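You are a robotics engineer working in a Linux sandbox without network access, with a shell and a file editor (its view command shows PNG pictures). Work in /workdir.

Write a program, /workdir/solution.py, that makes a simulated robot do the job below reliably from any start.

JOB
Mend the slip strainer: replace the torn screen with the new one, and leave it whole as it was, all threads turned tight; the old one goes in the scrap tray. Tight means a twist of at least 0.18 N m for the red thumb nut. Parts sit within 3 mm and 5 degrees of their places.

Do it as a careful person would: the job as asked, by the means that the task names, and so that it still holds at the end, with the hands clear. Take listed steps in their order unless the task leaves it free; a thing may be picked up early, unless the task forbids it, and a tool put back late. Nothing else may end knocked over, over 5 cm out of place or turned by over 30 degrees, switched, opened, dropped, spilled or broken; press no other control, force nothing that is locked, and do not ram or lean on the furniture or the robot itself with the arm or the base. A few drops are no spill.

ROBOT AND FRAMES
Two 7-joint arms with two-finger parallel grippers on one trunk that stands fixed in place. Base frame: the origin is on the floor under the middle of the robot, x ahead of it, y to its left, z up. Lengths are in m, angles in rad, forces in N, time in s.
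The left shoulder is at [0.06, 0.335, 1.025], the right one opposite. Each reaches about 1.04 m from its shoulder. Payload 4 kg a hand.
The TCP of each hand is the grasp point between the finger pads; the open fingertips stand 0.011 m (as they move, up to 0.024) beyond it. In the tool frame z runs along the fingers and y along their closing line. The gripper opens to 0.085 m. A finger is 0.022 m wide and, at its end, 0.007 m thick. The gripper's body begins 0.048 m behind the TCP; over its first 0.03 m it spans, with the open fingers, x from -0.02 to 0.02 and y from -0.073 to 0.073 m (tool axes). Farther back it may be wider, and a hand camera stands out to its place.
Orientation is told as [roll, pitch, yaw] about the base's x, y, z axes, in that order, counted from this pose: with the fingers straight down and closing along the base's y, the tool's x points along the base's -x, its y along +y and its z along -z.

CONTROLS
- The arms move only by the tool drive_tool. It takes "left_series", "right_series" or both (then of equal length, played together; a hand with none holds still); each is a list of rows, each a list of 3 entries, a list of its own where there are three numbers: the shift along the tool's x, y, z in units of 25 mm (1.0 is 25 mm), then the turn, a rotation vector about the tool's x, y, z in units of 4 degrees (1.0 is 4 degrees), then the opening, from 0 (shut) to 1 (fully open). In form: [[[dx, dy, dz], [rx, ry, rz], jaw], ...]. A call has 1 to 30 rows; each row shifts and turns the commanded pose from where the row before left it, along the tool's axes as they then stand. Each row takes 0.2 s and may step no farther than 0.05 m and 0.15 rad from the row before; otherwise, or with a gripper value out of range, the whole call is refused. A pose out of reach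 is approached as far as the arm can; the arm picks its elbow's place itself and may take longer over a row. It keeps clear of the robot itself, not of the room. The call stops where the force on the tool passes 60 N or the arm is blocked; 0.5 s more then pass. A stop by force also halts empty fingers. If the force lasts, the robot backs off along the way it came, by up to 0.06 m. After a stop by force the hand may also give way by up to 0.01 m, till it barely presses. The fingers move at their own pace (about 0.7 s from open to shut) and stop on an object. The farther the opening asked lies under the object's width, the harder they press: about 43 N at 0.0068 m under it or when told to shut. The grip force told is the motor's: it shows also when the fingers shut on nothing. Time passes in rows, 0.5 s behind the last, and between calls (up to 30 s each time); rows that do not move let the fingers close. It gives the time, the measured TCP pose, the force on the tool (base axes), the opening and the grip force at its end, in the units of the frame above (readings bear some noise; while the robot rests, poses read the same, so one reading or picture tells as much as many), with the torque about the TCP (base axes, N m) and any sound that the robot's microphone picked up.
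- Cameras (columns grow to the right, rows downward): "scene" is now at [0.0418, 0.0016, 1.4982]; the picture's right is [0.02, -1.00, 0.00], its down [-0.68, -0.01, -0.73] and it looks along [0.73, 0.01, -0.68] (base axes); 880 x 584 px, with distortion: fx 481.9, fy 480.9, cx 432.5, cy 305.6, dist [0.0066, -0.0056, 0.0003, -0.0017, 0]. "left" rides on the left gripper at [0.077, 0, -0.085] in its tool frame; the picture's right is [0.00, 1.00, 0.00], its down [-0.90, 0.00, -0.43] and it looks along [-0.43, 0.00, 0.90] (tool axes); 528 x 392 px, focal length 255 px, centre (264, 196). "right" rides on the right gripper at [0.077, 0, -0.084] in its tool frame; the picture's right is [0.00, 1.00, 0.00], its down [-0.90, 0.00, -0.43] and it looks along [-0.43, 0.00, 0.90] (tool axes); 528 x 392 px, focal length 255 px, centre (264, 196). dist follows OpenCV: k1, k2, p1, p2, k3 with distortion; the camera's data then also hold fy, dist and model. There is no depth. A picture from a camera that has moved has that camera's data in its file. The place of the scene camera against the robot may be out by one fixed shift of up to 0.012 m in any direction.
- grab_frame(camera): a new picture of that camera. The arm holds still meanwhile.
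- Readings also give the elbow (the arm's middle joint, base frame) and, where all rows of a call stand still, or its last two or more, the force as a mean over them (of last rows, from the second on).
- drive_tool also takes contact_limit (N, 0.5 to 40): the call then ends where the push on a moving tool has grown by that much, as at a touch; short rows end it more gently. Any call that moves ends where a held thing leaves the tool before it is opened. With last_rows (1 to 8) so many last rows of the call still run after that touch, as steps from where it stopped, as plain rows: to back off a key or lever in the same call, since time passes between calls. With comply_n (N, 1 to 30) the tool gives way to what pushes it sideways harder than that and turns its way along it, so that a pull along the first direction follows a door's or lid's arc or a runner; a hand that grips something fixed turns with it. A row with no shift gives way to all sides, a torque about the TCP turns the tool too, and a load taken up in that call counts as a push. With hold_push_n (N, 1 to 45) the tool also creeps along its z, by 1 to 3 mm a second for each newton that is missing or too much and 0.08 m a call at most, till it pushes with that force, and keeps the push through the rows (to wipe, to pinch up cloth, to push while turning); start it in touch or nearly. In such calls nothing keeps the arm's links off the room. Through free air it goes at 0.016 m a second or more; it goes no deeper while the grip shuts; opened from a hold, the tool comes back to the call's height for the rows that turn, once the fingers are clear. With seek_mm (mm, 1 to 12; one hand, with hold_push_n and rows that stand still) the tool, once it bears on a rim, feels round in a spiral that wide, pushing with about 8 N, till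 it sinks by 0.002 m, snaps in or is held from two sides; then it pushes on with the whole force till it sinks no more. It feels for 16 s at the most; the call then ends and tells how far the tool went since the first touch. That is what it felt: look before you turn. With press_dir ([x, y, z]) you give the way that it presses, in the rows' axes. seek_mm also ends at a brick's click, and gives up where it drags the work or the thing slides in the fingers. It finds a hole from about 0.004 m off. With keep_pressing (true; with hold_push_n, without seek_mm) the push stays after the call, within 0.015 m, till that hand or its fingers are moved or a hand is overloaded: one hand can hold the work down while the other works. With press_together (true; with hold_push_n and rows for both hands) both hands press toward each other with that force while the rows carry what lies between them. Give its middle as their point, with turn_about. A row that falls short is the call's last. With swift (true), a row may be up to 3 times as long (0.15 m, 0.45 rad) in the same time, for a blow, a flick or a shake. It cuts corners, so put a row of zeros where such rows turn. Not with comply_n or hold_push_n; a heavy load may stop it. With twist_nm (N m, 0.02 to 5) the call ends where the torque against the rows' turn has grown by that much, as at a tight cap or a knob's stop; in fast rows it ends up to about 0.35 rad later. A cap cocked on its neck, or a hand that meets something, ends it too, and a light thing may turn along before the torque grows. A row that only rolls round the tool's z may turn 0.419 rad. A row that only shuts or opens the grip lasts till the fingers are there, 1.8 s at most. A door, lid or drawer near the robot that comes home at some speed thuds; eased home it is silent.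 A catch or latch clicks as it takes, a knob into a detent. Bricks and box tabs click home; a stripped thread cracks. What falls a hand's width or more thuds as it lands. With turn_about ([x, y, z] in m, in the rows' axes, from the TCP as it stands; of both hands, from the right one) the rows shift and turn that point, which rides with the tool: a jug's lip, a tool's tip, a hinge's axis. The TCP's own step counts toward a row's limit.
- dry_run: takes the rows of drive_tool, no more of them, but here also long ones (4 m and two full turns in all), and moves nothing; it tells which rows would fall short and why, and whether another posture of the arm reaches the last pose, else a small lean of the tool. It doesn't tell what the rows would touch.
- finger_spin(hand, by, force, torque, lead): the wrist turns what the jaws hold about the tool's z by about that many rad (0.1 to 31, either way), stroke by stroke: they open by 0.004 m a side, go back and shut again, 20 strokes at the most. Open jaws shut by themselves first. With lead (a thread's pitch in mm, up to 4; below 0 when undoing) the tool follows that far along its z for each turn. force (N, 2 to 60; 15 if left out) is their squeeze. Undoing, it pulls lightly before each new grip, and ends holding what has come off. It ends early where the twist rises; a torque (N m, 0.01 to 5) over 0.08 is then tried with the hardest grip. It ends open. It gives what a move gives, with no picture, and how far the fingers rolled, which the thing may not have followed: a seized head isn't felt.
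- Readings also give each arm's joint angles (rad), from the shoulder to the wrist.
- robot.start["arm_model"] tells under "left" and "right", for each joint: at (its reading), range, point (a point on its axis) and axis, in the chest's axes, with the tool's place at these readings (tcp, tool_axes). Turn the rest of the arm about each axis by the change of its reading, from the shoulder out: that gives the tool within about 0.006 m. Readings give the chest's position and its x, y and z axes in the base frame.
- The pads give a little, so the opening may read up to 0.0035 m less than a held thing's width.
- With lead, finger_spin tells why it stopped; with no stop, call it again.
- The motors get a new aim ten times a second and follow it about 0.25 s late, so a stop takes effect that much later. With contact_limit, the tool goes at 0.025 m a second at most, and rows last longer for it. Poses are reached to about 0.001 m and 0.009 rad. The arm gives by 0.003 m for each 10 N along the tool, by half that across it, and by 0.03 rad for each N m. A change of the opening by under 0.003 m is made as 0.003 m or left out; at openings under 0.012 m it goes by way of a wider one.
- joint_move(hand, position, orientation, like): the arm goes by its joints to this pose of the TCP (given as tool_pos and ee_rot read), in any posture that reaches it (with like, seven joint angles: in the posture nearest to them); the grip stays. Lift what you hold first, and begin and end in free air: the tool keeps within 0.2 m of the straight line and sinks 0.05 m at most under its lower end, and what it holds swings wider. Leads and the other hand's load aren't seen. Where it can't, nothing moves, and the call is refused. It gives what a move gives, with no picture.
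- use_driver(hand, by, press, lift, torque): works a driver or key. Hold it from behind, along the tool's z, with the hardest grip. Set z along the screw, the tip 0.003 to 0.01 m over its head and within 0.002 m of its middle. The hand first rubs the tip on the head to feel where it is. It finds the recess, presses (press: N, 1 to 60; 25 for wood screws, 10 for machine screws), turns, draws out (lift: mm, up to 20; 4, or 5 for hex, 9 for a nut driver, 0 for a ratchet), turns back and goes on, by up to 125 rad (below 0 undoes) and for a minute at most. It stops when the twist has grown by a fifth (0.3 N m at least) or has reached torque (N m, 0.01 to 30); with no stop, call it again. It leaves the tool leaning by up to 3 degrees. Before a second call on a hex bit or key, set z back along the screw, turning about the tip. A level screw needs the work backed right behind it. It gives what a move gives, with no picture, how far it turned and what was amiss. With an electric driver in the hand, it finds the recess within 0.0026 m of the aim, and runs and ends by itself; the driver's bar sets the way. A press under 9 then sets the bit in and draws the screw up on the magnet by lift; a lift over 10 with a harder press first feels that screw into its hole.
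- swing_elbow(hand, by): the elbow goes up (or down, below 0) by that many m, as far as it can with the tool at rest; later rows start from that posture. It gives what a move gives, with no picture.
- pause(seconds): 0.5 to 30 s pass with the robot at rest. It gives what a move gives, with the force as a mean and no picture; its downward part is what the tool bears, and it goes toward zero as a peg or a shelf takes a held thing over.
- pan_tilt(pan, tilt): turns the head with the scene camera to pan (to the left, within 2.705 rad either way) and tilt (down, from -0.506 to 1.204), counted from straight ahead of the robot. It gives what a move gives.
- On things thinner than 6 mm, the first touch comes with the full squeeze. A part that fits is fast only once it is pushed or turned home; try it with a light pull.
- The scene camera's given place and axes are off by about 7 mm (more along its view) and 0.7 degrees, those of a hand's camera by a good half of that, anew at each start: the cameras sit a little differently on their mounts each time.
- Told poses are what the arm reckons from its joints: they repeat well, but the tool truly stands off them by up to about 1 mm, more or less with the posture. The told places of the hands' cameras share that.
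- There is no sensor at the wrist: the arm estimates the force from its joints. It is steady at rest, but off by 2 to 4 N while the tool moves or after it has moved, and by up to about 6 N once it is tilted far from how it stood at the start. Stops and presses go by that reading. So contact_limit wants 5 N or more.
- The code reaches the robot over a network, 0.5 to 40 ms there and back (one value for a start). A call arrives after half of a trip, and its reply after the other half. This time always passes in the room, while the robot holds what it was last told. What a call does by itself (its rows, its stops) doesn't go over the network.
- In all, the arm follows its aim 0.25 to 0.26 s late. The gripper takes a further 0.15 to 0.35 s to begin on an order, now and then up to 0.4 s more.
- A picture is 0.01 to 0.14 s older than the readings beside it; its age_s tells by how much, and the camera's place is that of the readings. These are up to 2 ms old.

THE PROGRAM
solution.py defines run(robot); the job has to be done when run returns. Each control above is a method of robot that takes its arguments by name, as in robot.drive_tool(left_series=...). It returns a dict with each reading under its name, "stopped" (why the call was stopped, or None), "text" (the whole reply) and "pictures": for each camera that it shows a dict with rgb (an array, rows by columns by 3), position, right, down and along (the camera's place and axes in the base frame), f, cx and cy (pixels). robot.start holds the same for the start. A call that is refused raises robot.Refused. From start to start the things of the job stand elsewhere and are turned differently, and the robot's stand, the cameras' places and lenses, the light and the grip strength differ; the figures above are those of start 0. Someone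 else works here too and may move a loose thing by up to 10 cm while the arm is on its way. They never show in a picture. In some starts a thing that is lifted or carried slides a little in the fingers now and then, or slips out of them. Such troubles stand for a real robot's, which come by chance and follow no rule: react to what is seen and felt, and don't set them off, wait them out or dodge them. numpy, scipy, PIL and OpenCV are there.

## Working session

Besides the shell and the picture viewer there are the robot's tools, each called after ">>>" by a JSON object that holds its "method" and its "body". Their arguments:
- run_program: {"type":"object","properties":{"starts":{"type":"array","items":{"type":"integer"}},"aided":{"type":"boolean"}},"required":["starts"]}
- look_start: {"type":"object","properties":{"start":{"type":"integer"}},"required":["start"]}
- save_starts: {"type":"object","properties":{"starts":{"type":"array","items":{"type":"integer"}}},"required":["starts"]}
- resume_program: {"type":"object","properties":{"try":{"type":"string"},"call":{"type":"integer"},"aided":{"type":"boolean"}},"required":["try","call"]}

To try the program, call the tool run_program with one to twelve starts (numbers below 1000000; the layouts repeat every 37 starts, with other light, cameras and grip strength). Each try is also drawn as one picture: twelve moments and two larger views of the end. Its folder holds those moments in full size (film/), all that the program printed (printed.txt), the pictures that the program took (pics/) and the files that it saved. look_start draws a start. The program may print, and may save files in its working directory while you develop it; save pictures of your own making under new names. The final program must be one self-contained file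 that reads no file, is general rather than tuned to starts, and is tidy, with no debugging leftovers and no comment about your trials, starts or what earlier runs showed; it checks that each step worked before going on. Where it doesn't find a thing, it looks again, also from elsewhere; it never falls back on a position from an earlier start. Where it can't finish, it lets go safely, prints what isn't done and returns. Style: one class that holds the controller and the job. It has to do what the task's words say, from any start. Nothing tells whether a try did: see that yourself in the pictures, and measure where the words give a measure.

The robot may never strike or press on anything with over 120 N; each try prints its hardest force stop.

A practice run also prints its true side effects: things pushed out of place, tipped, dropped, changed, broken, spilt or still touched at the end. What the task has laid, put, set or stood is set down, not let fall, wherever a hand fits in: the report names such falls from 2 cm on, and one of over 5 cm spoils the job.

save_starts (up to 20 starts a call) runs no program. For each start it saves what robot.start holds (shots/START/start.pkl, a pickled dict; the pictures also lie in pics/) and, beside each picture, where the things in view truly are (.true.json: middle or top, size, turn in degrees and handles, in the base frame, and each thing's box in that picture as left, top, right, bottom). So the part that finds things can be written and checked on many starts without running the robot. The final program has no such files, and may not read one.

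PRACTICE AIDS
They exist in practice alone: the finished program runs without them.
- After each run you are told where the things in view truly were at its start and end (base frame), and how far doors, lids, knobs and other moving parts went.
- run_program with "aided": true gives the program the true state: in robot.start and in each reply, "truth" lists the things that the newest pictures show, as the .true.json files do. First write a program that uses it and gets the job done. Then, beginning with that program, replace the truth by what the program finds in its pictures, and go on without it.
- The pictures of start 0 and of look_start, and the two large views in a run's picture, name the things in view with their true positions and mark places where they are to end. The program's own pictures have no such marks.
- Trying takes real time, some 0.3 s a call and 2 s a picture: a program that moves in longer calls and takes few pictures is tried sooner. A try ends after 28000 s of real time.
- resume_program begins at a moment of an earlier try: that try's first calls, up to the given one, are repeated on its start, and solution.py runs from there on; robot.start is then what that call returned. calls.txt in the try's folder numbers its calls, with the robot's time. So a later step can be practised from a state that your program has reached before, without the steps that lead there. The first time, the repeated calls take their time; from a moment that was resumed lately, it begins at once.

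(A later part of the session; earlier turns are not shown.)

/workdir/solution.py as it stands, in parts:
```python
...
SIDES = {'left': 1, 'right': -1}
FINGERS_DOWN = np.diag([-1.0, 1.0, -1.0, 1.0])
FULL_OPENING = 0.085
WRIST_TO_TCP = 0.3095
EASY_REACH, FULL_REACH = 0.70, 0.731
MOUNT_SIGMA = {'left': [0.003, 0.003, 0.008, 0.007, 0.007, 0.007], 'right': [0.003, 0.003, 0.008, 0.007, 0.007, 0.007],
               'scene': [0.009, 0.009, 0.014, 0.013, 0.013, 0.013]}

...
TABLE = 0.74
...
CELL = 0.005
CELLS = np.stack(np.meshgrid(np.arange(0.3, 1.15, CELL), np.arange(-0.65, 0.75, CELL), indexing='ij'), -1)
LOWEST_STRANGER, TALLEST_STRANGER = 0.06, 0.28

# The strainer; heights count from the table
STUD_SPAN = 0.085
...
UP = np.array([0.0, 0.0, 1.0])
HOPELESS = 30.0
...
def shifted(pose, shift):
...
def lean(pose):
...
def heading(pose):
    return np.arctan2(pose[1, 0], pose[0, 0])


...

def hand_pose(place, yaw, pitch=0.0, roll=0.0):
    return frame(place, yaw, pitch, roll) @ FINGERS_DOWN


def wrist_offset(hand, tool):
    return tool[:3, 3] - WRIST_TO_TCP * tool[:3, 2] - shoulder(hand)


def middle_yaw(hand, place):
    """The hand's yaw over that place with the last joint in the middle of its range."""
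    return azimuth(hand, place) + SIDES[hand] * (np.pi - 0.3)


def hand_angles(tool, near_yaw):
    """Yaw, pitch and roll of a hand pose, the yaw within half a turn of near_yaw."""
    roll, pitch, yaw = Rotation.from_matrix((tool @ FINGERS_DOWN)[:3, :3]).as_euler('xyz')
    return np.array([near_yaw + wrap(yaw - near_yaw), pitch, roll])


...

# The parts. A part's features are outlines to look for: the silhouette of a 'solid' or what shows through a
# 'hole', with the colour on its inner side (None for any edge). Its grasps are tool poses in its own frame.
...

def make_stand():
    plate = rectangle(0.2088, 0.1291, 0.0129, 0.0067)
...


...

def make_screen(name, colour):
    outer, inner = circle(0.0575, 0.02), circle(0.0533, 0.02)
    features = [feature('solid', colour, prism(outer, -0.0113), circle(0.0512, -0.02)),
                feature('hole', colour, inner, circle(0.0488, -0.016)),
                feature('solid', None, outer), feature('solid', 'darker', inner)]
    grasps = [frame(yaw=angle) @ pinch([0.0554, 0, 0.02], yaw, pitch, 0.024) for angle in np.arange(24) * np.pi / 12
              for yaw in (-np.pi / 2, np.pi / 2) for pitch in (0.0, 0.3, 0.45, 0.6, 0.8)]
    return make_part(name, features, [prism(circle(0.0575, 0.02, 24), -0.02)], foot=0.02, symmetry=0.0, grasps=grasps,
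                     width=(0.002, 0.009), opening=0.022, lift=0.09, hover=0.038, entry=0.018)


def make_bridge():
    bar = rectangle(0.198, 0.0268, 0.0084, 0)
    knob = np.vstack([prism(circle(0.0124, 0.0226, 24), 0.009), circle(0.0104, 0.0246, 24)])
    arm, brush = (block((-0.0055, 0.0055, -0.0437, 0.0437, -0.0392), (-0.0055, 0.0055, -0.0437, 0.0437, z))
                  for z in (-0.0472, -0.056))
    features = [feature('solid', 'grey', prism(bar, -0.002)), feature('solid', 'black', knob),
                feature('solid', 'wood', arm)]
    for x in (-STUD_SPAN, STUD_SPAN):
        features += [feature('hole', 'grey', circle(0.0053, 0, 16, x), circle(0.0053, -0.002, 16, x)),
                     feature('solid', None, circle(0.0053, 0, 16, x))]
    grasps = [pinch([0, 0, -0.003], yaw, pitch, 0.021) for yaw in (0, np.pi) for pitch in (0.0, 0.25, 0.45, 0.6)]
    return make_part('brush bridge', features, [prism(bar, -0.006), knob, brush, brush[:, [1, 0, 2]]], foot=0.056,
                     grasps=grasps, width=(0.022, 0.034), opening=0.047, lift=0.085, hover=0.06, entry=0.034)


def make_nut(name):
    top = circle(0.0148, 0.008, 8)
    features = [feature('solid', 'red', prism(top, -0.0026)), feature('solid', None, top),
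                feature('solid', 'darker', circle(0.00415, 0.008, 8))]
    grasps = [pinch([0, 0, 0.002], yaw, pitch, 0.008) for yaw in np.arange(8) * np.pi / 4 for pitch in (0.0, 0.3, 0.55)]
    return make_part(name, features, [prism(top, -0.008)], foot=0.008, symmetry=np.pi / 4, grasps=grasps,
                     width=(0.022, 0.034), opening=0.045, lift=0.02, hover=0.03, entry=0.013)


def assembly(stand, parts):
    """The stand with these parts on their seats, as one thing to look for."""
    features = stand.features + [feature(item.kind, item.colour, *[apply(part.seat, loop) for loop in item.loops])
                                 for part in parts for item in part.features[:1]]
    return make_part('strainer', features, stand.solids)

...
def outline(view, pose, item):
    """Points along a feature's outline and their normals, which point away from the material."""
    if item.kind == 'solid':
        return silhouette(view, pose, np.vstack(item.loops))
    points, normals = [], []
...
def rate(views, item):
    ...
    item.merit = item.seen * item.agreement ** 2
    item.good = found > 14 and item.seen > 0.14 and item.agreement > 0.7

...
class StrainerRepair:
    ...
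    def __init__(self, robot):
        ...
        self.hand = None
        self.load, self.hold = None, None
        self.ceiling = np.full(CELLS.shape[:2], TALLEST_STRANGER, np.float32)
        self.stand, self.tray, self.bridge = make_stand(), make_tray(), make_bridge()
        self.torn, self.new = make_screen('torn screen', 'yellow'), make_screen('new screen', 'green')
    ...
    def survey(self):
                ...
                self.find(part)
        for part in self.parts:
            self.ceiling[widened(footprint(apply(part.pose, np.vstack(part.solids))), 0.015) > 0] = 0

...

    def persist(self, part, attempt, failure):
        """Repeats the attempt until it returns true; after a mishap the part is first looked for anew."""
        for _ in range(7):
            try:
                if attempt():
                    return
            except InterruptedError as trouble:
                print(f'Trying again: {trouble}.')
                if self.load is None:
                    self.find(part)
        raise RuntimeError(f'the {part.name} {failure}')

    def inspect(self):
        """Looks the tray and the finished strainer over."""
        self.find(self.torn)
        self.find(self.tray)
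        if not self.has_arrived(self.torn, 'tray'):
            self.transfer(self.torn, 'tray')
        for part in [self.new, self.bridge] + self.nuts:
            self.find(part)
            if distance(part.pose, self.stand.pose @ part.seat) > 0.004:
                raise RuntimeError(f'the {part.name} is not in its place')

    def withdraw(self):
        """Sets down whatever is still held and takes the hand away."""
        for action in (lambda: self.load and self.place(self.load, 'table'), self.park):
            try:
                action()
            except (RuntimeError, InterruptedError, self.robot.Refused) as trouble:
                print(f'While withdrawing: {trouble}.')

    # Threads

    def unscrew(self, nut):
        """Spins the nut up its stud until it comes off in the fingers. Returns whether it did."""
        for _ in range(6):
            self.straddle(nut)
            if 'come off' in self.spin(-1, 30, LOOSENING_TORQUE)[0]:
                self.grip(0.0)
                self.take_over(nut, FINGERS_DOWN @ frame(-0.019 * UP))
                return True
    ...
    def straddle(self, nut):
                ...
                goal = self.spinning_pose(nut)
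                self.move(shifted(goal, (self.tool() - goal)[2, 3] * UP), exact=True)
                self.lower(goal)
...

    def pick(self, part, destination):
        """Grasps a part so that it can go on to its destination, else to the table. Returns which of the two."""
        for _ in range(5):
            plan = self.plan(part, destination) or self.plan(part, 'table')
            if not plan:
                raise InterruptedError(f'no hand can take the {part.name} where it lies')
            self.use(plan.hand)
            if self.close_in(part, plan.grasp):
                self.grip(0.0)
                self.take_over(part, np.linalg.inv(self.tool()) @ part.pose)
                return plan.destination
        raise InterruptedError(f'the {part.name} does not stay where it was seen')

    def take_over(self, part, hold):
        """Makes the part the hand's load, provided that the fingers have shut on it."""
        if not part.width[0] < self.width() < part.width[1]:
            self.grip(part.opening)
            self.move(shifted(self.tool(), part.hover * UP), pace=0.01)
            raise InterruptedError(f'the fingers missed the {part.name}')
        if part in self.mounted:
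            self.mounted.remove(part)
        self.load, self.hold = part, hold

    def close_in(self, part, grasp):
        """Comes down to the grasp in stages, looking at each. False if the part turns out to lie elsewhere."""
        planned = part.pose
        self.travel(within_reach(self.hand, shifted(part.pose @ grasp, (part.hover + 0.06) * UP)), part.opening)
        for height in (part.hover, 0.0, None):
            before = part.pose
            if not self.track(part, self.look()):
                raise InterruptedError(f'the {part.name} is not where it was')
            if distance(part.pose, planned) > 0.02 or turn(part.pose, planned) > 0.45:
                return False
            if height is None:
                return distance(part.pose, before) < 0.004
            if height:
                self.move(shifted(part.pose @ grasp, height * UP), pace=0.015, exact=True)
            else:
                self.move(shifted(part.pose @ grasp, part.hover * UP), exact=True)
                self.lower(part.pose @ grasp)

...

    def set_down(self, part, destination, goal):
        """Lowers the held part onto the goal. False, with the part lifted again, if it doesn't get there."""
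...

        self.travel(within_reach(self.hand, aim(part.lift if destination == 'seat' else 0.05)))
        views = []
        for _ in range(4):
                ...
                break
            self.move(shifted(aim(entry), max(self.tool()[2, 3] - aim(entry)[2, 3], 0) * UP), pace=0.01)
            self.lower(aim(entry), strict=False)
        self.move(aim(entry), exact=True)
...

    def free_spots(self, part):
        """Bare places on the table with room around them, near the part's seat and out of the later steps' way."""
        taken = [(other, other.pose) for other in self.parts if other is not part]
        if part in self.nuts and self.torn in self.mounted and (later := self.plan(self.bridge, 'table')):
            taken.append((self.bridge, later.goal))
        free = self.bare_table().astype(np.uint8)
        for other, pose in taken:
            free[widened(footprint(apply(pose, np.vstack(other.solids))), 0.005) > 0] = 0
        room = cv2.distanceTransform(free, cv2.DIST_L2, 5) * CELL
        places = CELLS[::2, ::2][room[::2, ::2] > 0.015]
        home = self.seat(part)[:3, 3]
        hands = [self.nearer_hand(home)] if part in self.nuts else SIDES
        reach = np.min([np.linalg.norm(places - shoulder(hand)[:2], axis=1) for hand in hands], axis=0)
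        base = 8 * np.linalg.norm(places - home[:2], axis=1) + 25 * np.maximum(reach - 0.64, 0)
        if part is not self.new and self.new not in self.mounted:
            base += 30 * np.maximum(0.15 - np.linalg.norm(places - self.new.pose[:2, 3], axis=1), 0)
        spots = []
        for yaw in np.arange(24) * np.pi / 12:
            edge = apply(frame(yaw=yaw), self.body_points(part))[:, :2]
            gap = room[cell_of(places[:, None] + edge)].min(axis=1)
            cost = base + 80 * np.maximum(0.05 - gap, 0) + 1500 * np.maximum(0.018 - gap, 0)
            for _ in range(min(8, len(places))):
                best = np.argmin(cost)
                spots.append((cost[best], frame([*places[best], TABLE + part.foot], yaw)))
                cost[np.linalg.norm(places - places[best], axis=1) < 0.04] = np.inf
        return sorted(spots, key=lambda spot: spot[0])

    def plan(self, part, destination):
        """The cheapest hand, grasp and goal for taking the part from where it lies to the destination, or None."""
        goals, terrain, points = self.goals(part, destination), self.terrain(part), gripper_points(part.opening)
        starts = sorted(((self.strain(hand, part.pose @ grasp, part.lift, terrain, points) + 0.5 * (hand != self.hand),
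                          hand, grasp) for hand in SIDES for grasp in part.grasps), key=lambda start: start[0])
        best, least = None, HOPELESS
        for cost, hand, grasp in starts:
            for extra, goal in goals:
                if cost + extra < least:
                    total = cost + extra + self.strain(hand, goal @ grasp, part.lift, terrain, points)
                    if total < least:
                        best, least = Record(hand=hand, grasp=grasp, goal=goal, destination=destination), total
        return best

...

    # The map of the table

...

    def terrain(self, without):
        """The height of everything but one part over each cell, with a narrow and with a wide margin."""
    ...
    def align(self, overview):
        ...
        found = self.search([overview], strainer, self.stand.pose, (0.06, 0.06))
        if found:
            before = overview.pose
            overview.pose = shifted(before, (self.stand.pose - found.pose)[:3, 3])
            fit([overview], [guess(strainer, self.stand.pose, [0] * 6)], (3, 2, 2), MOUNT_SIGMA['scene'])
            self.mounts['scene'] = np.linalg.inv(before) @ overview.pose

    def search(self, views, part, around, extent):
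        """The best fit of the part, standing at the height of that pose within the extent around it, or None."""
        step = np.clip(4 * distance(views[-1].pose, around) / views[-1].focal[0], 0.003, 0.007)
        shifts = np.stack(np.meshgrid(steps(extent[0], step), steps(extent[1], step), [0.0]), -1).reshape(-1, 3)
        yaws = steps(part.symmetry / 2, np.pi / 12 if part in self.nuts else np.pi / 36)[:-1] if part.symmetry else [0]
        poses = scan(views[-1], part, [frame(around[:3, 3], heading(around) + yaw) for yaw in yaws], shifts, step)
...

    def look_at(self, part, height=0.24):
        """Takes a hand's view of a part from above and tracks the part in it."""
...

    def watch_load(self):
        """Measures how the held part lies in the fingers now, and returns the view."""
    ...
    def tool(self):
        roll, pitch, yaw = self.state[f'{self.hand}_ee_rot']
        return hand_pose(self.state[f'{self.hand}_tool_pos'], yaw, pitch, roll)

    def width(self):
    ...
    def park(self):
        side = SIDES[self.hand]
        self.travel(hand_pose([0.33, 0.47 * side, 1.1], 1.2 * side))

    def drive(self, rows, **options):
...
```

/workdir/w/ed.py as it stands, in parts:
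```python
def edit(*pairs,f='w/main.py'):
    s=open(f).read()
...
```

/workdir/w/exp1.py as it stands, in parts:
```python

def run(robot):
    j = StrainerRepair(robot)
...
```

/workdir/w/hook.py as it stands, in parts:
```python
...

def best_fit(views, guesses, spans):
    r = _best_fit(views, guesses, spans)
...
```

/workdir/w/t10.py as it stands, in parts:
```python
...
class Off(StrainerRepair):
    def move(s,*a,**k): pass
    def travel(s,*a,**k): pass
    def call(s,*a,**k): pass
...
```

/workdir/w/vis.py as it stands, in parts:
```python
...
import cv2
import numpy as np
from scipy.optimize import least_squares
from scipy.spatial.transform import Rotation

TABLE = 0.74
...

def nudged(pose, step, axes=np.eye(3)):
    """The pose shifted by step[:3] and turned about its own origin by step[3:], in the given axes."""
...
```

View /workdir/w/a.png

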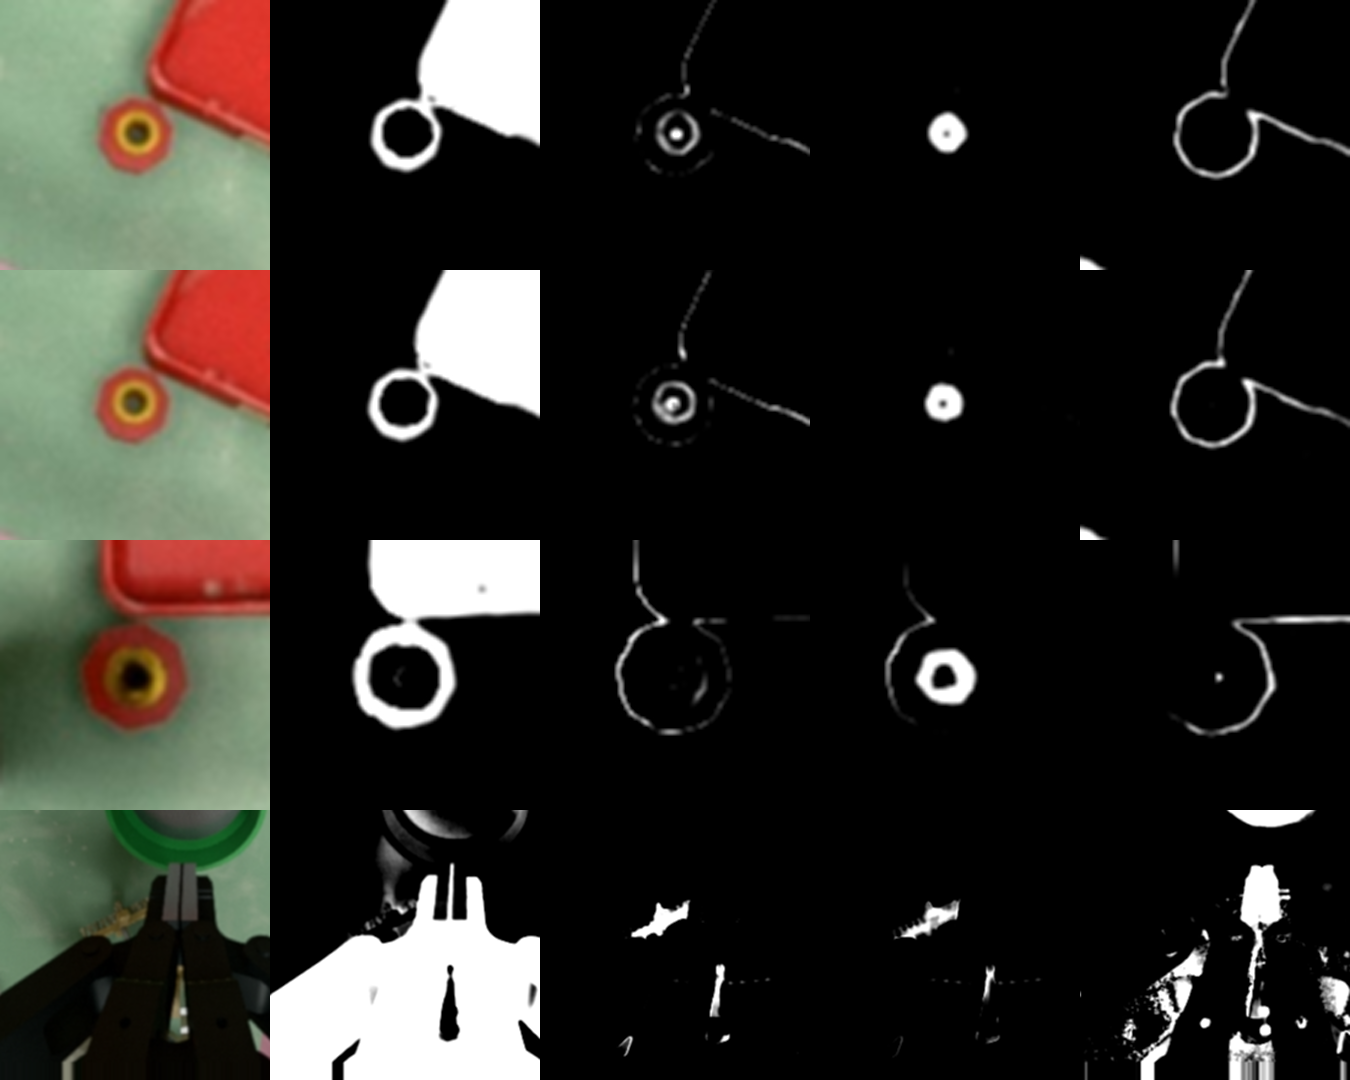

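```bash
cd /workdir && cp w/main.py w/main_v2.py && python3 w/sum.py '009_*' 50 0 | tail -16 && cat > w/e1.py <<'E'
from ed import *
edit('''import numpy as np
from scipy.spatial.transform import Rotation
''','''import numpy as np
from scipy.spatial import cKDTree
from scipy.spatial.transform import Rotation
''',
'''WRIST_TO_TCP = 0.3095
''','''UPPER_ARM, FOREARM, WRIST_TO_TCP = 0.42, 0.3143, 0.3095
''',
'''LOWEST_STRANGER, TALLEST_STRANGER = 0.06, 0.28
''','''LOWEST_STRANGER, TALLEST_STRANGER = 0.06, 0.28
FREE_AIR = TABLE + 0.41
''',
'''    return np.arctan2(pose[1, 0], pose[0, 0])
''','''    return np.arctan2(pose[1, 0] - pose[0, 1], pose[0, 0] + pose[1, 1])
''',
'''def nudged(pose,''','''def at_height(pose, z):
    return shifted(pose, (z - pose[2, 3]) * UP)


def nudged(pose,''',
'''def hand_pose(place, yaw, pitch=0.0, roll=0.0):
    return frame(place, yaw, pitch, roll) @ FINGERS_DOWN
''','''def hand_pose(place, yaw, pitch=0.0, roll=0.0):
    """The fingers pointing down at that yaw, then swung about the hand's level axes."""
    return frame(place, yaw) @ nudged(np.eye(4), [0, 0, 0, roll, pitch, 0]) @ FINGERS_DOWN


def backed(tool, gap, up=UP):
    """The hand pose drawn back by gap, as nearly along up as the open fingers allow."""
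    way = up - tool[:3, 1] * (up @ tool[:3, 1])
    return shifted(tool, gap * way / np.linalg.norm(way))


def waiting_pose(hand):
    return hand_pose([0.33, 0.47 * SIDES[hand], 1.1], 1.2 * SIDES[hand])
''',
'''def middle_yaw(''','''def wrist_bend(hand, tool):
    """How far the hand is bent down from the forearm, with the elbow up; a straight wrist jams the arm."""
    offset = wrist_offset(hand, tool)
    span, outward = np.linalg.norm(offset), offset * [1, 1, 0] / np.linalg.norm(offset[:2])
    fold = np.arccos(np.clip((span ** 2 + FOREARM ** 2 - UPPER_ARM ** 2) / (2 * span * FOREARM), -1, 1))
    slope = np.arcsin(offset[2] / span) - fold
    return slope - np.arctan2(tool[2, 2], tool[:3, 2] @ outward)


def middle_yaw(''',
'''    roll, pitch, yaw = Rotation.from_matrix((tool @ FINGERS_DOWN)[:3, :3]).as_euler('xyz')
    return np.array([near_yaw + wrap(yaw - near_yaw), pitch, roll])
''','''    yaw = near_yaw + wrap(heading(tool @ FINGERS_DOWN) - near_yaw)
    roll, pitch, _ = Rotation.from_matrix((frame(yaw=-yaw) @ tool @ FINGERS_DOWN)[:3, :3]).as_rotvec()
    return np.array([yaw, pitch, roll])
''')
between('# The parts. A part','def make_stand','''# The parts. Features are outlines to look for: the silhouette of a 'solid' or what shows through a 'hole', with the
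# colour on its inner side (None for any edge). Marks are points that have a colour or, with a negative weight, lie
# just beside it. Sites are places to pinch.

def feature(kind, colour, *loops, facing=0):
    """An outline; with facing 1 or -1 it shows only from above or from below."""
    return Record(kind=kind, colour=colour, loops=loops, facing=facing)


def site(pose, depth, swing, cost=0.0):
    """The pads close along the pose's y and reach depth past its origin, coming from within swing of its z."""
    return Record(pose=pose, depth=depth, swing=swing, cost=cost)


def make_part(name, features, solids, foot=0.0, symmetry=np.pi, marks=(), least_seen=0.14, **handling):
    return Record(name=name, features=features, solids=solids, foot=foot, symmetry=symmetry, marks=marks,
                  least_seen=least_seen, pose=None, seat=None, **handling)


def grasps(part, up):
    """The costs and tool poses, in the part's frame, of all its grasps by a hand that comes from about that side."""
    for place in part.sites:
        x, _, z = up @ place.pose[:3, :3]
        level = np.arctan2(x, z)
        for pitch in part.pitches:
            if abs(level + pitch) < place.swing:
                reach = (place.depth - 0.011 * abs(np.sin(pitch))) / np.cos(pitch)
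                yield place.cost, place.pose @ frame(pitch=level + pitch) @ FINGERS_DOWN @ frame((reach - 0.0235) * UP)


def second_grasp(part, first):
    """The cost and tool pose of the best grasp from the part's top while another hand holds it at the first."""
    holder, taker = cKDTree(apply(first, gripper_points(part.width[1]))), gripper_points(part.opening)
    return min(((cost + lean(grasp @ FINGERS_DOWN) + 1000 * max(0.012 - holder.query(apply(grasp, taker))[0].min(), 0),
                 grasp) for cost, grasp in grasps(part, UP)), key=lambda choice: choice[0])


def body_points(part):
    corners = np.vstack([solid[::max(len(solid) // 16, 1)] for solid in part.solids])
    return np.vstack([corners * [k, k, 1] for k in (1, 0.75, 0.5, 0.25)])


''')
between('def make_screen','def assembly','''def make_screen(name, colour):
    outer, inner = circle(0.0575, 0.02), circle(0.0533, 0.02)
    features = [feature('solid', colour, prism(outer, -0.0113), circle(0.0512, -0.02)),
                feature('hole', colour, inner, circle(0.0488, -0.016), facing=1),
                feature('solid', None, outer), feature('solid', 'darker', inner, facing=1)]
    marks = [(colour, prism(circle(0.0555, 0.017, 16), -0.009), 1.0), (colour, circle(0.068, 0.02, 16), -0.5)]
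    sites = [site(frame(yaw=k * np.pi / 12) @ frame([0.0554, 0, 0.02], yaw), 0.024, 0.9)
             for k in range(24) for yaw in (-np.pi / 2, np.pi / 2)]
    return make_part(name, features, [prism(circle(0.0575, 0.02, 24), -0.02)], foot=0.02, symmetry=0.0, marks=marks,
                     sites=sites, pitches=(0.0, 0.3, 0.45, 0.6, 0.8), width=(0.002, 0.009), opening=0.022,
                     lift=0.09, hover=0.038, entry=0.018)


def make_bridge():
    bar = rectangle(0.198, 0.0268, 0.0084, 0)
    knob = np.vstack([prism(circle(0.0124, 0.0226, 24), 0.009), circle(0.0104, 0.0246, 24)])
    arm, brush = (block((-0.0055, 0.0055, -0.0437, 0.0437, -0.0392), (-0.0055, 0.0055, -0.0437, 0.0437, z))
                  for z in (-0.0472, -0.056))
    features = [feature('solid', 'grey', prism(bar, -0.002)), feature('solid', 'black', knob),
                feature('solid', 'wood', arm), feature('solid', 'wood', arm[:, [1, 0, 2]], facing=-1)]
    for x in (-STUD_SPAN, STUD_SPAN):
        features += [feature('hole', 'grey', circle(0.0053, 0, 16, x), circle(0.0053, -0.002, 16, x)),
                     feature('solid', None, circle(0.0053, 0, 16, x))]
    strip = np.array([(x, y, -0.002) for x in steps(0.092, 0.023) for y in (-0.009, 0.009) if x])
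    cross = np.vstack([circle(radius, -0.043, 4) for radius in (0.024, 0.039)])
    marks = [('grey', strip, 1.0), ('grey', strip * [1, 2.4, 1], -0.7), ('wood', cross, 0.6),
             ('black', circle(0.007, 0.017, 4), 0.4), ('black', circle(0.022, 0.017, 4), -0.3)]
    halves = [frame(yaw=yaw) for yaw in (0, np.pi)]
    sites = [site(frame(-0.003 * UP) @ half, 0.021, 1.1) for half in halves]
    sites += [site(end @ frame([0, 0.031, -0.046], np.pi / 2, 0.75 * np.pi) @ half, 0.009, 1.2)
              for end in halves for half in halves]
    return make_part('brush bridge', features, [prism(bar, -0.006), knob, brush, brush[:, [1, 0, 2]]], foot=0.056,
                     marks=marks, sites=sites, pitches=(-0.3, 0.0, 0.25, 0.45, 0.6), width=(0.005, 0.034),
                     opening=0.047, lift=0.085, hover=0.06, entry=0.034)


def make_nut(name):
    top = circle(0.0148, 0.008, 8)
    features = [feature('solid', 'red', prism(top, -0.0026)), feature('solid', None, top, facing=1),
                feature('solid', 'darker', circle(0.00415, 0.008, 8), facing=1),
                feature('solid', 'yellow', prism(circle(0.008, -0.0026, 16), -0.008), facing=-1),
                feature('solid', 'darker', circle(0.00415, -0.008, 8), facing=-1)]
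    marks = [('red', prism(circle(0.012, 0.006, 8), -0.001), 1.0), ('red', circle(0.021, 0.003, 8), -0.7),
             ('yellow', circle(0.006, -0.007, 4), 0.15)]
    sites = [site(frame(yaw=k * np.pi / 12), 0.006, 2 * np.pi, 3.0 * (k % 3 > 0)) for k in range(24)]
    return make_part(name, features, [prism(top, -0.008)], foot=0.008, symmetry=np.pi / 4, marks=marks, least_seen=0.3,
                     sites=sites, pitches=(-0.4, 0.0, 0.3, 0.55, 0.8), width=(0.022, 0.034), opening=0.045,
                     lift=0.02, hover=0.03, entry=0.013)


''')
edit('''    if item.kind == 'solid':
        return silhouette''','''    if item.facing * (pose[:3, 2] @ (view.pose - pose)[:3, 3]) < 0:
        return (), ()
    if item.kind == 'solid':
        return silhouette''',
'item.seen > 0.14 and','item.seen > item.part.least_seen and',
'''def best_fit(''','''def tumble(views, part, middle, extent):
    """The likeliest poses of a part that lies any way up within the extent around the middle, best first.
    Random poses climb toward the part's colours in all views at once."""
    random, corners = np.random.default_rng(0), body_points(part)[::3]
    turns = Rotation.random(20000, random_state=random)
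    places = middle + random.uniform(-extent, extent, (len(turns), 3)) * [1, 1, 0.6]
    for scale in np.geomspace(1, 0.1, 12):
        axes = turns.as_matrix()
        places[:, 2] = np.maximum(places[:, 2], TABLE - (axes[:, 2] @ corners.T).min(axis=1))
        score = np.zeros(len(places))
        for colour, points, weight in part.marks:
            placed = places[:, None] + points @ axes.transpose(0, 2, 1)
            for view in views:
                blur = 0.008 * scale * view.focal[0] / np.linalg.norm(view.pose[:3, 3] - middle)
                layer = cv2.GaussianBlur(view.maps[colour] * view.clear, (0, 0), blur)
                score += weight * sample(layer, project(view, placed)).mean(axis=1)
        order = np.argsort(-score)
        niches = np.round(np.c_[places / 0.025, axes[:, :, 2] / 0.6][order])
        best = order[np.sort(np.unique(niches, axis=0, return_index=True)[1])[:150]]
        poses = [np.vstack([np.c_[axes[k], places[k]], [0, 0, 0, 1]]) for k in best]
        parents = np.repeat(best, 40)
        noise = scale * random.normal(size=(len(parents), 6)) * np.tile(np.linspace(0, 1, 40), len(best))[:, None]
        places, turns = places[parents] + 0.015 * noise[:, :3], turns[parents] * Rotation.from_rotvec(0.6 * noise[:, 3:])
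    return poses


def best_fit(''')
edit('''        self.load, self.hold = None, None
''','''        self.load, self.hold = None, None
        self.tried = []
''')
between('    def persist(','    # Threads','''    def persist(self, part, attempt, failure):
        """Repeats the attempt until it returns true; after a mishap the part is first looked for anew."""
        lost = False
        for _ in range(9):
            try:
                if lost:
                    self.find(part)
                    lost = False
                if attempt():
                    self.tried.clear()
                    return
            except InterruptedError as trouble:
                print(f'Trying again: {trouble}.')
                lost = self.load is None
        raise RuntimeError(f'the {part.name} {failure}')

    def inspect(self):
        """Looks the tray and the finished strainer over."""
        for part in [self.torn, self.tray] + self.mounted:
            if not self.look_at(part):
                self.find(part)
        if not self.has_arrived(self.torn, 'tray'):
            self.transfer(self.torn, 'tray')
        for part in [self.new, self.bridge] + self.nuts:
            if distance(part.pose, self.stand.pose @ part.seat) > 0.004:
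                raise RuntimeError(f'the {part.name} is not in its place')

    def withdraw(self):
        """Sets down whatever is still held, on a bare spot or else where it is, and takes the hand away."""
        def let_go():
            self.move(at_height(self.tool(), TABLE), pace=0.005, contact_limit=6)
            self.release(self.load)

        for action in (lambda: self.load and self.place(self.load, 'table'), lambda: self.load and let_go(), self.park):
            try:
                action()
            except (RuntimeError, InterruptedError, self.robot.Refused) as trouble:
                print(f'While withdrawing: {trouble}.')

''')
edit('''                self.move(shifted(goal, (self.tool() - goal)[2, 3] * UP), exact=True)''','''                self.move(at_height(goal, self.tool()[2, 3]), exact=True)''')
between('    def pick(','    def set_down(','''    def pick(self, part, destination):
        """Grasps a part so that it can go on to its destination, else to the table. Returns which of the two."""
        for _ in range(5):
            plan = self.plan(part, destination) or self.plan(part, 'table') or self.plan_handover(part)
            if not plan:
                raise InterruptedError(f'no hand can take the {part.name} where it lies')
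            self.use(plan.hand)
            if self.close_in(part, plan.grasp):
                self.grip(0.0)
                self.take_over(part, np.linalg.inv(self.tool()) @ part.pose)
                return plan.destination
        raise InterruptedError(f'the {part.name} does not stay where it was seen')

    def grips(self, part):
        return part.width[0] < self.width() < part.width[1]

    def take_over(self, part, hold):
        """Makes the part the hand's load, provided that the fingers have shut on it."""
        if not self.grips(part):
            self.release(part)
            raise InterruptedError(f'the fingers missed the {part.name}')
        if part in self.mounted:
            self.mounted.remove(part)
        self.load, self.hold = part, hold

    def release(self, part):
        self.load = None
        self.grip(part.opening)
        self.move(backed(self.tool(), part.hover), pace=0.01)

    def close_in(self, part, grasp):
        """Comes down to the grasp in stages, looking at each. False if the part turns out to lie elsewhere."""
        planned = part.pose
        self.tried.append(planned @ grasp)
        self.travel(backed(planned @ grasp, part.hover + 0.06), part.opening)
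        for height in (part.hover, 0.0, None):
            before = part.pose
            if not self.track(part, self.look()):
                raise InterruptedError(f'the {part.name} is not where it was')
            if distance(part.pose, planned) > 0.02 or turn(part.pose, planned) > 0.45:
                return False
            if height is None:
                return distance(part.pose, before) < 0.004
            self.move(backed(part.pose @ grasp, part.hover), pace=0.015, exact=True)
            if not height:
                self.lower(part.pose @ grasp)

    def place(self, part, destination):
        """Carries the held part to its destination, or to the table if it can't go there as it is held,
        sets it down by touch and looks where it has ended up. Returns where it went."""
        self.move(shifted(self.tool(), min(part.entry + 0.005, part.lift) * UP), pace=0.006)
        self.watch_load()
        for attempt in range(6):
            if attempt >= 3 or self.choose_goal(part, destination) is None:
                destination = 'table'
            goal = self.choose_goal(part, destination)
            if goal is None:
                self.hand_over(part)
            elif self.set_down(part, destination, goal):
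                break
        else:
            raise RuntimeError(f'the {part.name} cannot be set down')
        self.release(part)
        view = self.look()
        if destination == 'seat':
            self.track_stand([view])
        if not self.track(part, view):
            raise InterruptedError(f'the {part.name} is not where it was set down')
        return destination

    def hand_over(self, part):
        """Rights a part that is held the wrong way up: the other hand takes it by its top, above the table."""
        giver, side = self.hand, SIDES[self.hand]
        taker = next(hand for hand in SIDES if hand != giver)
        meeting = np.array([self.stand.pose[0, 3].clip(0.6, 0.66), -0.03 * side, FREE_AIR])
        self.travel(hand_pose(meeting, middle_yaw(giver, meeting)))
        self.watch_load()
        first = np.linalg.inv(self.hold)
        grasp = second_grasp(part, first)[1]
        slant = np.arccos(np.clip(first[:3, 2] @ grasp[:3, 2], -1, 1)) / 2
        inward = [[0, k * np.sin(slant), -np.cos(slant)] for k in (-side, side)]
        shown = frame(meeting)
        shown[:3, :3] = Rotation.align_vectors(inward + [UP], [first[:3, 2], grasp[:3, 2], first[:3, 0]],
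                                               [1, 1, 0.05])[0].as_matrix()
        self.swing(shown @ first)
        self.watch_load()
        goal, taken = part.pose @ grasp, False
        self.hand, self.load = taker, None
        try:
            self.grip(part.opening)
            self.swing(backed(goal, 0.12, part.pose[:3, 2]))
            self.move(backed(goal, part.hover, part.pose[:3, 2]), pace=0.015, exact=True)
            self.lower(goal)
            self.grip(0.0)
            taken = self.grips(part)
        except InterruptedError as trouble:
            print(f'The hand-over failed: {trouble}.')
        keeper, self.hand = (taker, giver) if taken else (giver, taker)
        self.grip(part.opening)
        self.move(self.tool() @ frame(-0.1 * UP), pace=0.01)
        self.swing(waiting_pose(self.hand))
        self.hand, self.load = keeper, part
        self.hold = np.linalg.inv(self.tool()) @ part.pose
        self.swing(hand_pose(meeting, middle_yaw(keeper, meeting)))
        self.watch_load()

''')
edit('''        self.travel(within_reach(self.hand, aim(part.lift if destination == 'seat' else 0.05)))
''','''        self.travel(aim(max(entry, 0.025)))
''',
'''            self.move(shifted(aim(entry), max(self.tool()[2, 3] - aim(entry)[2, 3], 0) * UP), pace=0.01)
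''','''            self.move(at_height(aim(entry), max(self.tool()[2, 3], aim(entry)[2, 3])), pace=0.01)
''')
between('    def free_spots(','    # The map of the table','''    def free_spots(self, part):
        """Bare places on the table with room around them, a short clear way from the part and from its seat,
        well inside the table's edge and out of the later steps' way."""
        taken = [(other, other.pose) for other in self.parts if other is not part]
        if part in self.nuts and self.torn in self.mounted and (later := self.plan(self.bridge, 'table')):
            taken.append((self.bridge, later.goal))
        free = self.bare_table().astype(np.uint8)
        inside = cv2.distanceTransform(footprint(CELLS[free > 0]), cv2.DIST_L2, 5) * CELL
        for other, pose in taken:
            free[widened(footprint(apply(pose, np.vstack(other.solids))), 0.005) > 0] = 0
        room = cv2.distanceTransform(free, cv2.DIST_L2, 5) * CELL
        places = CELLS[::2, ::2][room[::2, ::2] > 0.015]
        home, size = self.seat(part)[:3, 3], np.abs(body_points(part)[:, :2]).max()
        hands = [self.nearer_hand(home)] if part in self.nuts else SIDES
        reach = np.min([np.linalg.norm(places - shoulder(hand)[:2], axis=1) for hand in hands], axis=0)
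        base = 25 * np.maximum(reach - 0.64, 0) + 30 * np.maximum(0.11 + size / 2 - inside[cell_of(places)], 0)
        strangers = widened(self.strangers(), 0.02 + size / 2)
        for end in (home[:2], part.pose[:2, 3]):
            way = end + np.linspace(0, 1, 12)[:, None, None] * (places - end)
            base += 5 * np.linalg.norm(places - end, axis=1) + 2 * strangers[cell_of(way)].mean(axis=0)
        if part is not self.new and self.new not in self.mounted:
            base += 30 * np.maximum(0.15 - np.linalg.norm(places - self.new.pose[:2, 3], axis=1), 0)
        spots = []
        for yaw in np.arange(24) * np.pi / 12:
            edge = apply(frame(yaw=yaw), body_points(part))[:, :2]
            gap = room[cell_of(places[:, None] + edge)].min(axis=1)
            cost = base + 80 * np.maximum(0.05 - gap, 0) + 1500 * np.maximum(0.018 - gap, 0)
            for _ in range(min(8, len(places))):
                best = np.argmin(cost)
                spots.append((cost[best], frame([*places[best], TABLE + part.foot], yaw)))
                cost[np.linalg.norm(places - places[best], axis=1) < 0.04] = np.inf
        return sorted(spots, key=lambda spot: spot[0])

    def ways_to_take(self, part):
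        """The cost, hand and grasp of each way to take the part as it lies, cheapest first.
        Those that were tried in vain cost more."""
        terrain, points = self.terrain(part), gripper_points(part.opening)
        ways = []
        for cost, grasp in grasps(part, part.pose[2, :3]):
            tool = part.pose @ grasp
            cost += sum(4 for earlier in self.tried if distance(tool, earlier) < 0.01 and turn(tool, earlier) < 0.2)
            ways += [(cost + self.strain(hand, tool, part.lift, terrain, points) + 0.5 * (hand != self.hand), hand, grasp)
                     for hand in SIDES]
        return sorted((way for way in ways if way[0] < HOPELESS), key=lambda way: way[0])

    def plan(self, part, destination):
        """The cheapest hand, grasp and goal for taking the part from where it lies to the destination, or None."""
        goals, terrain, points = self.goals(part, destination), self.terrain(part), gripper_points(part.opening)
        best, least = None, HOPELESS
        for cost, hand, grasp in self.ways_to_take(part):
            for extra, goal in goals:
                if cost + extra < least and lean(grasp @ FINGERS_DOWN) < STEEPEST_HAND:
                    total = cost + extra + self.strain(hand, goal @ grasp, part.lift, terrain, points)
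                    if total < least:
                        best, least = Record(hand=hand, grasp=grasp, goal=goal, destination=destination), total
        return best

    def plan_handover(self, part):
        """The cheapest hand and grasp that leave the part's top free for the other hand, or None."""
        ways = [(cost + second_grasp(part, grasp)[0], Record(hand=hand, grasp=grasp, destination='table'))
                for cost, hand, grasp in self.ways_to_take(part)[:12]]
        return min(ways, key=lambda way: way[0], default=(0, None))[1]

    def nearer_hand(self, place, loyalty=0.0):
        """The hand whose shoulder is nearer to the place; the working hand keeps the job if within loyalty."""
        return min(SIDES, key=lambda hand: np.linalg.norm(place - shoulder(hand)) - loyalty * (hand == self.hand))

    def choose_goal(self, part, destination):
        """The best pose in which to set the part down as it is held now, or None."""
        terrain, points, grasp = self.terrain(part), gripper_points(part.opening), np.linalg.inv(self.hold)
        cost, goal = min(((extra + self.strain(self.hand, goal @ grasp, part.lift, terrain, points)
                           + 0.5 * turn(goal, part.pose), goal) for extra, goal in self.goals(part, destination)),
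                         key=lambda choice: choice[0], default=(HOPELESS, None))
        return goal if cost < HOPELESS else None

    @staticmethod
    def strain(hand, tool, lift, terrain, points):
        """What speaks against a hand pose: reach, wrist travel, lean and nearness to other things."""
        offset = wrist_offset(hand, tool)
        stretch = max(np.linalg.norm(offset), np.linalg.norm(offset + lift * UP))
        wind = abs(wrap(heading(tool @ FINGERS_DOWN) - middle_yaw(hand, tool[:3, 3])))
        tilt = lean(tool @ FINGERS_DOWN)
        if stretch > FULL_REACH or wind > 2.5 or tilt > STEEPEST_HAND or not 0.25 < wrist_bend(hand, tool) < 1.95:
            return HOPELESS
        placed = apply(tool, points)
        if placed[:, 2].min() < TABLE - 0.003:
            return HOPELESS
        close, near = (np.clip(layer[cell_of(placed)] - placed[:, 2], 0, 0.03) for layer in terrain)
        return (100 * max(stretch - EASY_REACH, 0) + 0.3 * wind ** 2 + 3 * tilt ** 2 + 2 * tilt
                + min(1000 * close.max(), 8) + min(12 * close.sum(), 12) + 60 * near.max())

''')
edit('''EASY_REACH, FULL_REACH = 0.70, 0.731
''','''EASY_REACH, FULL_REACH = 0.70, 0.731
STEEPEST_HAND = 1.0
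''')
between('    def terrain(','        for part in self.parts:\n            if part is not without','''    def strangers(self):
        """Where things stand on the table that are no part of the job."""
        bare = self.bare_table()
        strange = cv2.erode(footprint(CELLS[bare]), np.ones((5, 5), np.uint8)) & (self.ceiling > 0) & ~bare
        return cv2.morphologyEx(strange, cv2.MORPH_OPEN, np.ones((2, 2), np.uint8))

    def terrain(self, without):
        """The height of everything but one part over each cell, with a narrow and with a wide margin."""
        if not self.bare_table().any():
            return [np.full(self.ceiling.shape, TABLE + 0.16)] * 2
        heights = TABLE + self.strangers() * np.maximum(self.ceiling, LOWEST_STRANGER)
''')
edit('''        if found:
            part.pose = twin_nearest(found.pose, part.pose, part.symmetry)
            if part in self.mounted and distance(part.pose, self.seat(part)) > 0.02:
                self.mounted.remove(part)
        return found is not None
''','''        if found:
            self.note(part, twin_nearest(found.pose, part.pose, part.symmetry))
        return found is not None

    def note(self, part, pose):
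        """Takes over a part's measured pose. What was measured very near the table lies on it."""
        gap = apply(pose, np.vstack(part.solids))[:, 2].min() - TABLE
        part.pose = shifted(pose, -gap * UP * (gap < 0.003))
        if part in self.mounted and distance(part.pose, self.seat(part)) > 0.02:
            self.mounted.remove(part)
''')
between('    def look_at(','    def watch_load(','''    def view_of(self, place, gap, wind=0.0, pitch=0.35):
        """The nearer hand's view of a place from that gap, the hand turned by wind from its outward pose."""
        self.use(self.nearer_hand(place, 0.08))
        aimed = hand_pose(place, azimuth(self.hand, place) + np.pi + wind, pitch)
        self.travel(within_reach(self.hand, aimed @ frame([0.33 * gap - 0.077, 0, 0.085 - 0.94 * gap]), 0.715),
                    FULL_OPENING)
        return self.look()

    def look_at(self, part):
        """Tracks a part in a hand's view from above. Returns whether it is there."""
        return self.track(part, self.view_of(part.pose[:3, 3], 0.25))

    def examine(self, part, place, gap, extent):
        """Views a place from three sides and fits the part within the extent around it, whichever way up it lies.
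        Returns whether it is there."""
        views = [self.view_of(place, gap, *slant) for slant in ((1.4, -0.1), (-1.4, -0.1), (0.0, 0.35))]
        self.track_stand(views)
        found = self.recognise(views, part, place, extent)
        if found:
            self.note(part, found.pose)
        return found is not None

    def recognise(self, views, part, place, extent):
        """The best fit of a part that stands or lies within the extent around the place, or None."""
        upright = self.search(views, part, self.standing(part, place[:2]), (extent, extent))
        poses = [pose for pose in tumble(views, part, place, extent) if not self.is_twin(part, pose)][:8] if part.marks else []
        turns = [frame(yaw=np.pi / 8), frame(roll=np.pi), frame(yaw=np.pi / 8, roll=np.pi)] if part in self.nuts else []
        poses += [pose @ other for pose in poses[:2] for other in turns]
        fallen = best_fit(views, [guess(part, pose, [0.005] * 3 + [0.15] * 3) for pose in poses], (8, 6, 4, 3, 2, 2))
        return fallen if fallen and (not upright or fallen.merit > 1.15 * upright.merit) else upright

    def find(self, part):
        """Looks for a part around where it was last, then all over the table, and then at it from close by."""
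        places = [(x, y) for y in (0.05, -0.2, 0.3, -0.42) for x in (0.6, 0.8)]
        if part.pose is not None:
            places = [part.pose[:2, 3]] + sorted(places, key=lambda place: np.linalg.norm(place - part.pose[:2, 3]))
        for place in places:
            if self.examine(part, np.array([*place, TABLE + 0.04]), 0.34, 0.17):
                if self.examine(part, part.pose[:3, 3], 0.18 + np.abs(body_points(part)).max(), 0.03):
                    return
        raise RuntimeError(f'the {part.name} is nowhere to be seen')

''')
edit('''        return hand_pose(self.state[f'{self.hand}_tool_pos'], yaw, pitch, roll)
''','''        return frame(self.state[f'{self.hand}_tool_pos'], yaw, pitch, roll) @ FINGERS_DOWN
''','''        side = SIDES[self.hand]
        self.travel(hand_pose([0.33, 0.47 * side, 1.1], 1.2 * side))
''','''        self.travel(waiting_pose(self.hand))
''')
between('    def travel(','def run(robot)','''    def swing(self, goal):
        """Goes by the joints to a pose in free air, in a posture like the one that the arm started in."""
        angles = Rotation.from_matrix((goal @ FINGERS_DOWN)[:3, :3]).as_euler('xyz')
        try:
            self.call('joint_move', hand=self.hand, position=goal[:3, 3].tolist(), orientation=angles.tolist(),
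                      like=[*self.robot.start[f'{self.hand}_joint angles'][:6], 0.0])
        except self.robot.Refused as refusal:
            raise InterruptedError(f'the {self.hand} arm cannot swing there') from refusal
        self.move(goal)

    def travel(self, goal, opening=None):
        """Goes to the goal, or as near above it as is safe, in level legs that clear everything. A load is kept low."""
        heights, gripper = self.terrain(self.load)[1], gripper_points(max(opening or 0, self.width()))

        def safe_height(pose):
            placed = apply(pose, np.vstack([gripper, apply(self.hold, body_points(self.load))]) if self.load else gripper)
            return pose[2, 3] + (heights[cell_of(placed)] - placed[:, 2]).max() + 0.015

        def climb(level):
            if self.load and level < self.tool()[2, 3] - 0.01:
                self.watch_load()
            level = max(level, safe_height(self.tool()))
            if abs(level - self.tool()[2, 3]) > 0.003:
                self.move(at_height(self.tool(), level), pace=0.015)

        way = [self.tool()] + self.path(self.tool(), goal, 0.02, True)
        needs = np.array([safe_height(pose) for pose in way])
        needs[[0, -1]] = np.maximum(needs[[0, -1]], [way[0][2, 3], goal[2, 3]])
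        hump = np.minimum(np.maximum.accumulate(needs), np.maximum.accumulate(needs[::-1])[::-1])
        stair = 0.04 if self.load else 1.0
        levels = hump.max() - (hump.max() - np.maximum(hump[:-1], hump[1:])) // stair * stair
        for leg in np.flatnonzero(np.diff(levels, append=0)):
            climb(levels[leg])
            self.opening[self.hand] = self.opening[self.hand] if opening is None else opening
            self.move(at_height(way[leg + 1], self.tool()[2, 3]), unwind=True)
        self.move(at_height(goal, max(goal[2, 3], safe_height(goal))), pace=0.015) if not self.load else climb(goal[2, 3])


''')
E
cd w && sed -i "s#f='w/main.py'#f='/workdir/w/main.py'#g" ed.py && python3 e1.py && python3 -c "import main" && wc -l main.py
```

```text
009_start1009
009_start1010
009_start1011
009_start1012
009_start1013
('straddle', 'nut') 198 med|e| [0.6 0.4 1. ] p95 [1.5 1.3 1.9] seen p5/50 [0.75 0.85] agr [0.97 0.99]
('track', '') 60 med|e| [0.6 0.6 0.1] p95 [1.6 1.2 1.1] seen p5/50 [0.47 0.87] agr [0.97 0.99]
('track', 'brush') 108 med|e| [0.6  0.5  0.25] p95 [453.2  50.1 738. ] seen p5/50 [0.2  0.68] agr [0.56 0.98]
('track', 'new') 46 med|e| [0.6  0.65 0.  ] p95 [1.6 1.7 1.1] seen p5/50 [0.35 0.64] agr [0.9 1. ]
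('track', 'nut') 135 med|e| [0.7 0.5 0. ] p95 [ 29.   27.6 135.6] seen p5/50 [0.1  0.87] agr [0.5  0.99]
('track', 'torn') 66 med|e| [0.7  0.65 0.  ] p95 [1.9 2.4 1.2] seen p5/50 [0.4 0.6] agr [0.99 1.  ]
('track_stand', '') 494 med|e| [0.8 0.5 0. ] p95 [1.7 1.3 0. ] seen p5/50 [1. 1.] agr [1. 1.]
('watch_load', 'brush') 106 med|e| [0.6 0.7 0.4] p95 [1.5 1.6 1.2] seen p5/50 [0.29 0.4 ] agr [0.88 0.94]
('watch_load', 'new') 45 med|e| [0.6 0.5 1. ] p95 [1.5 1.3 1.7] seen p5/50 [0.37 0.42] agr [0.94 0.99]
('watch_load', 'nut') 220 med|e| [0.7  0.45 0.6 ] p95 [2.1 1.3 2.4] seen p5/50 [0.51 0.62] agr [0.99 0.99]
('watch_load', 'torn') 55 med|e| [0.6 0.7 0.7] p95 [1.5 1.5 1.5] seen p5/50 [0.36 0.42] agr [0.99 1.  ]
1394 main.py
```

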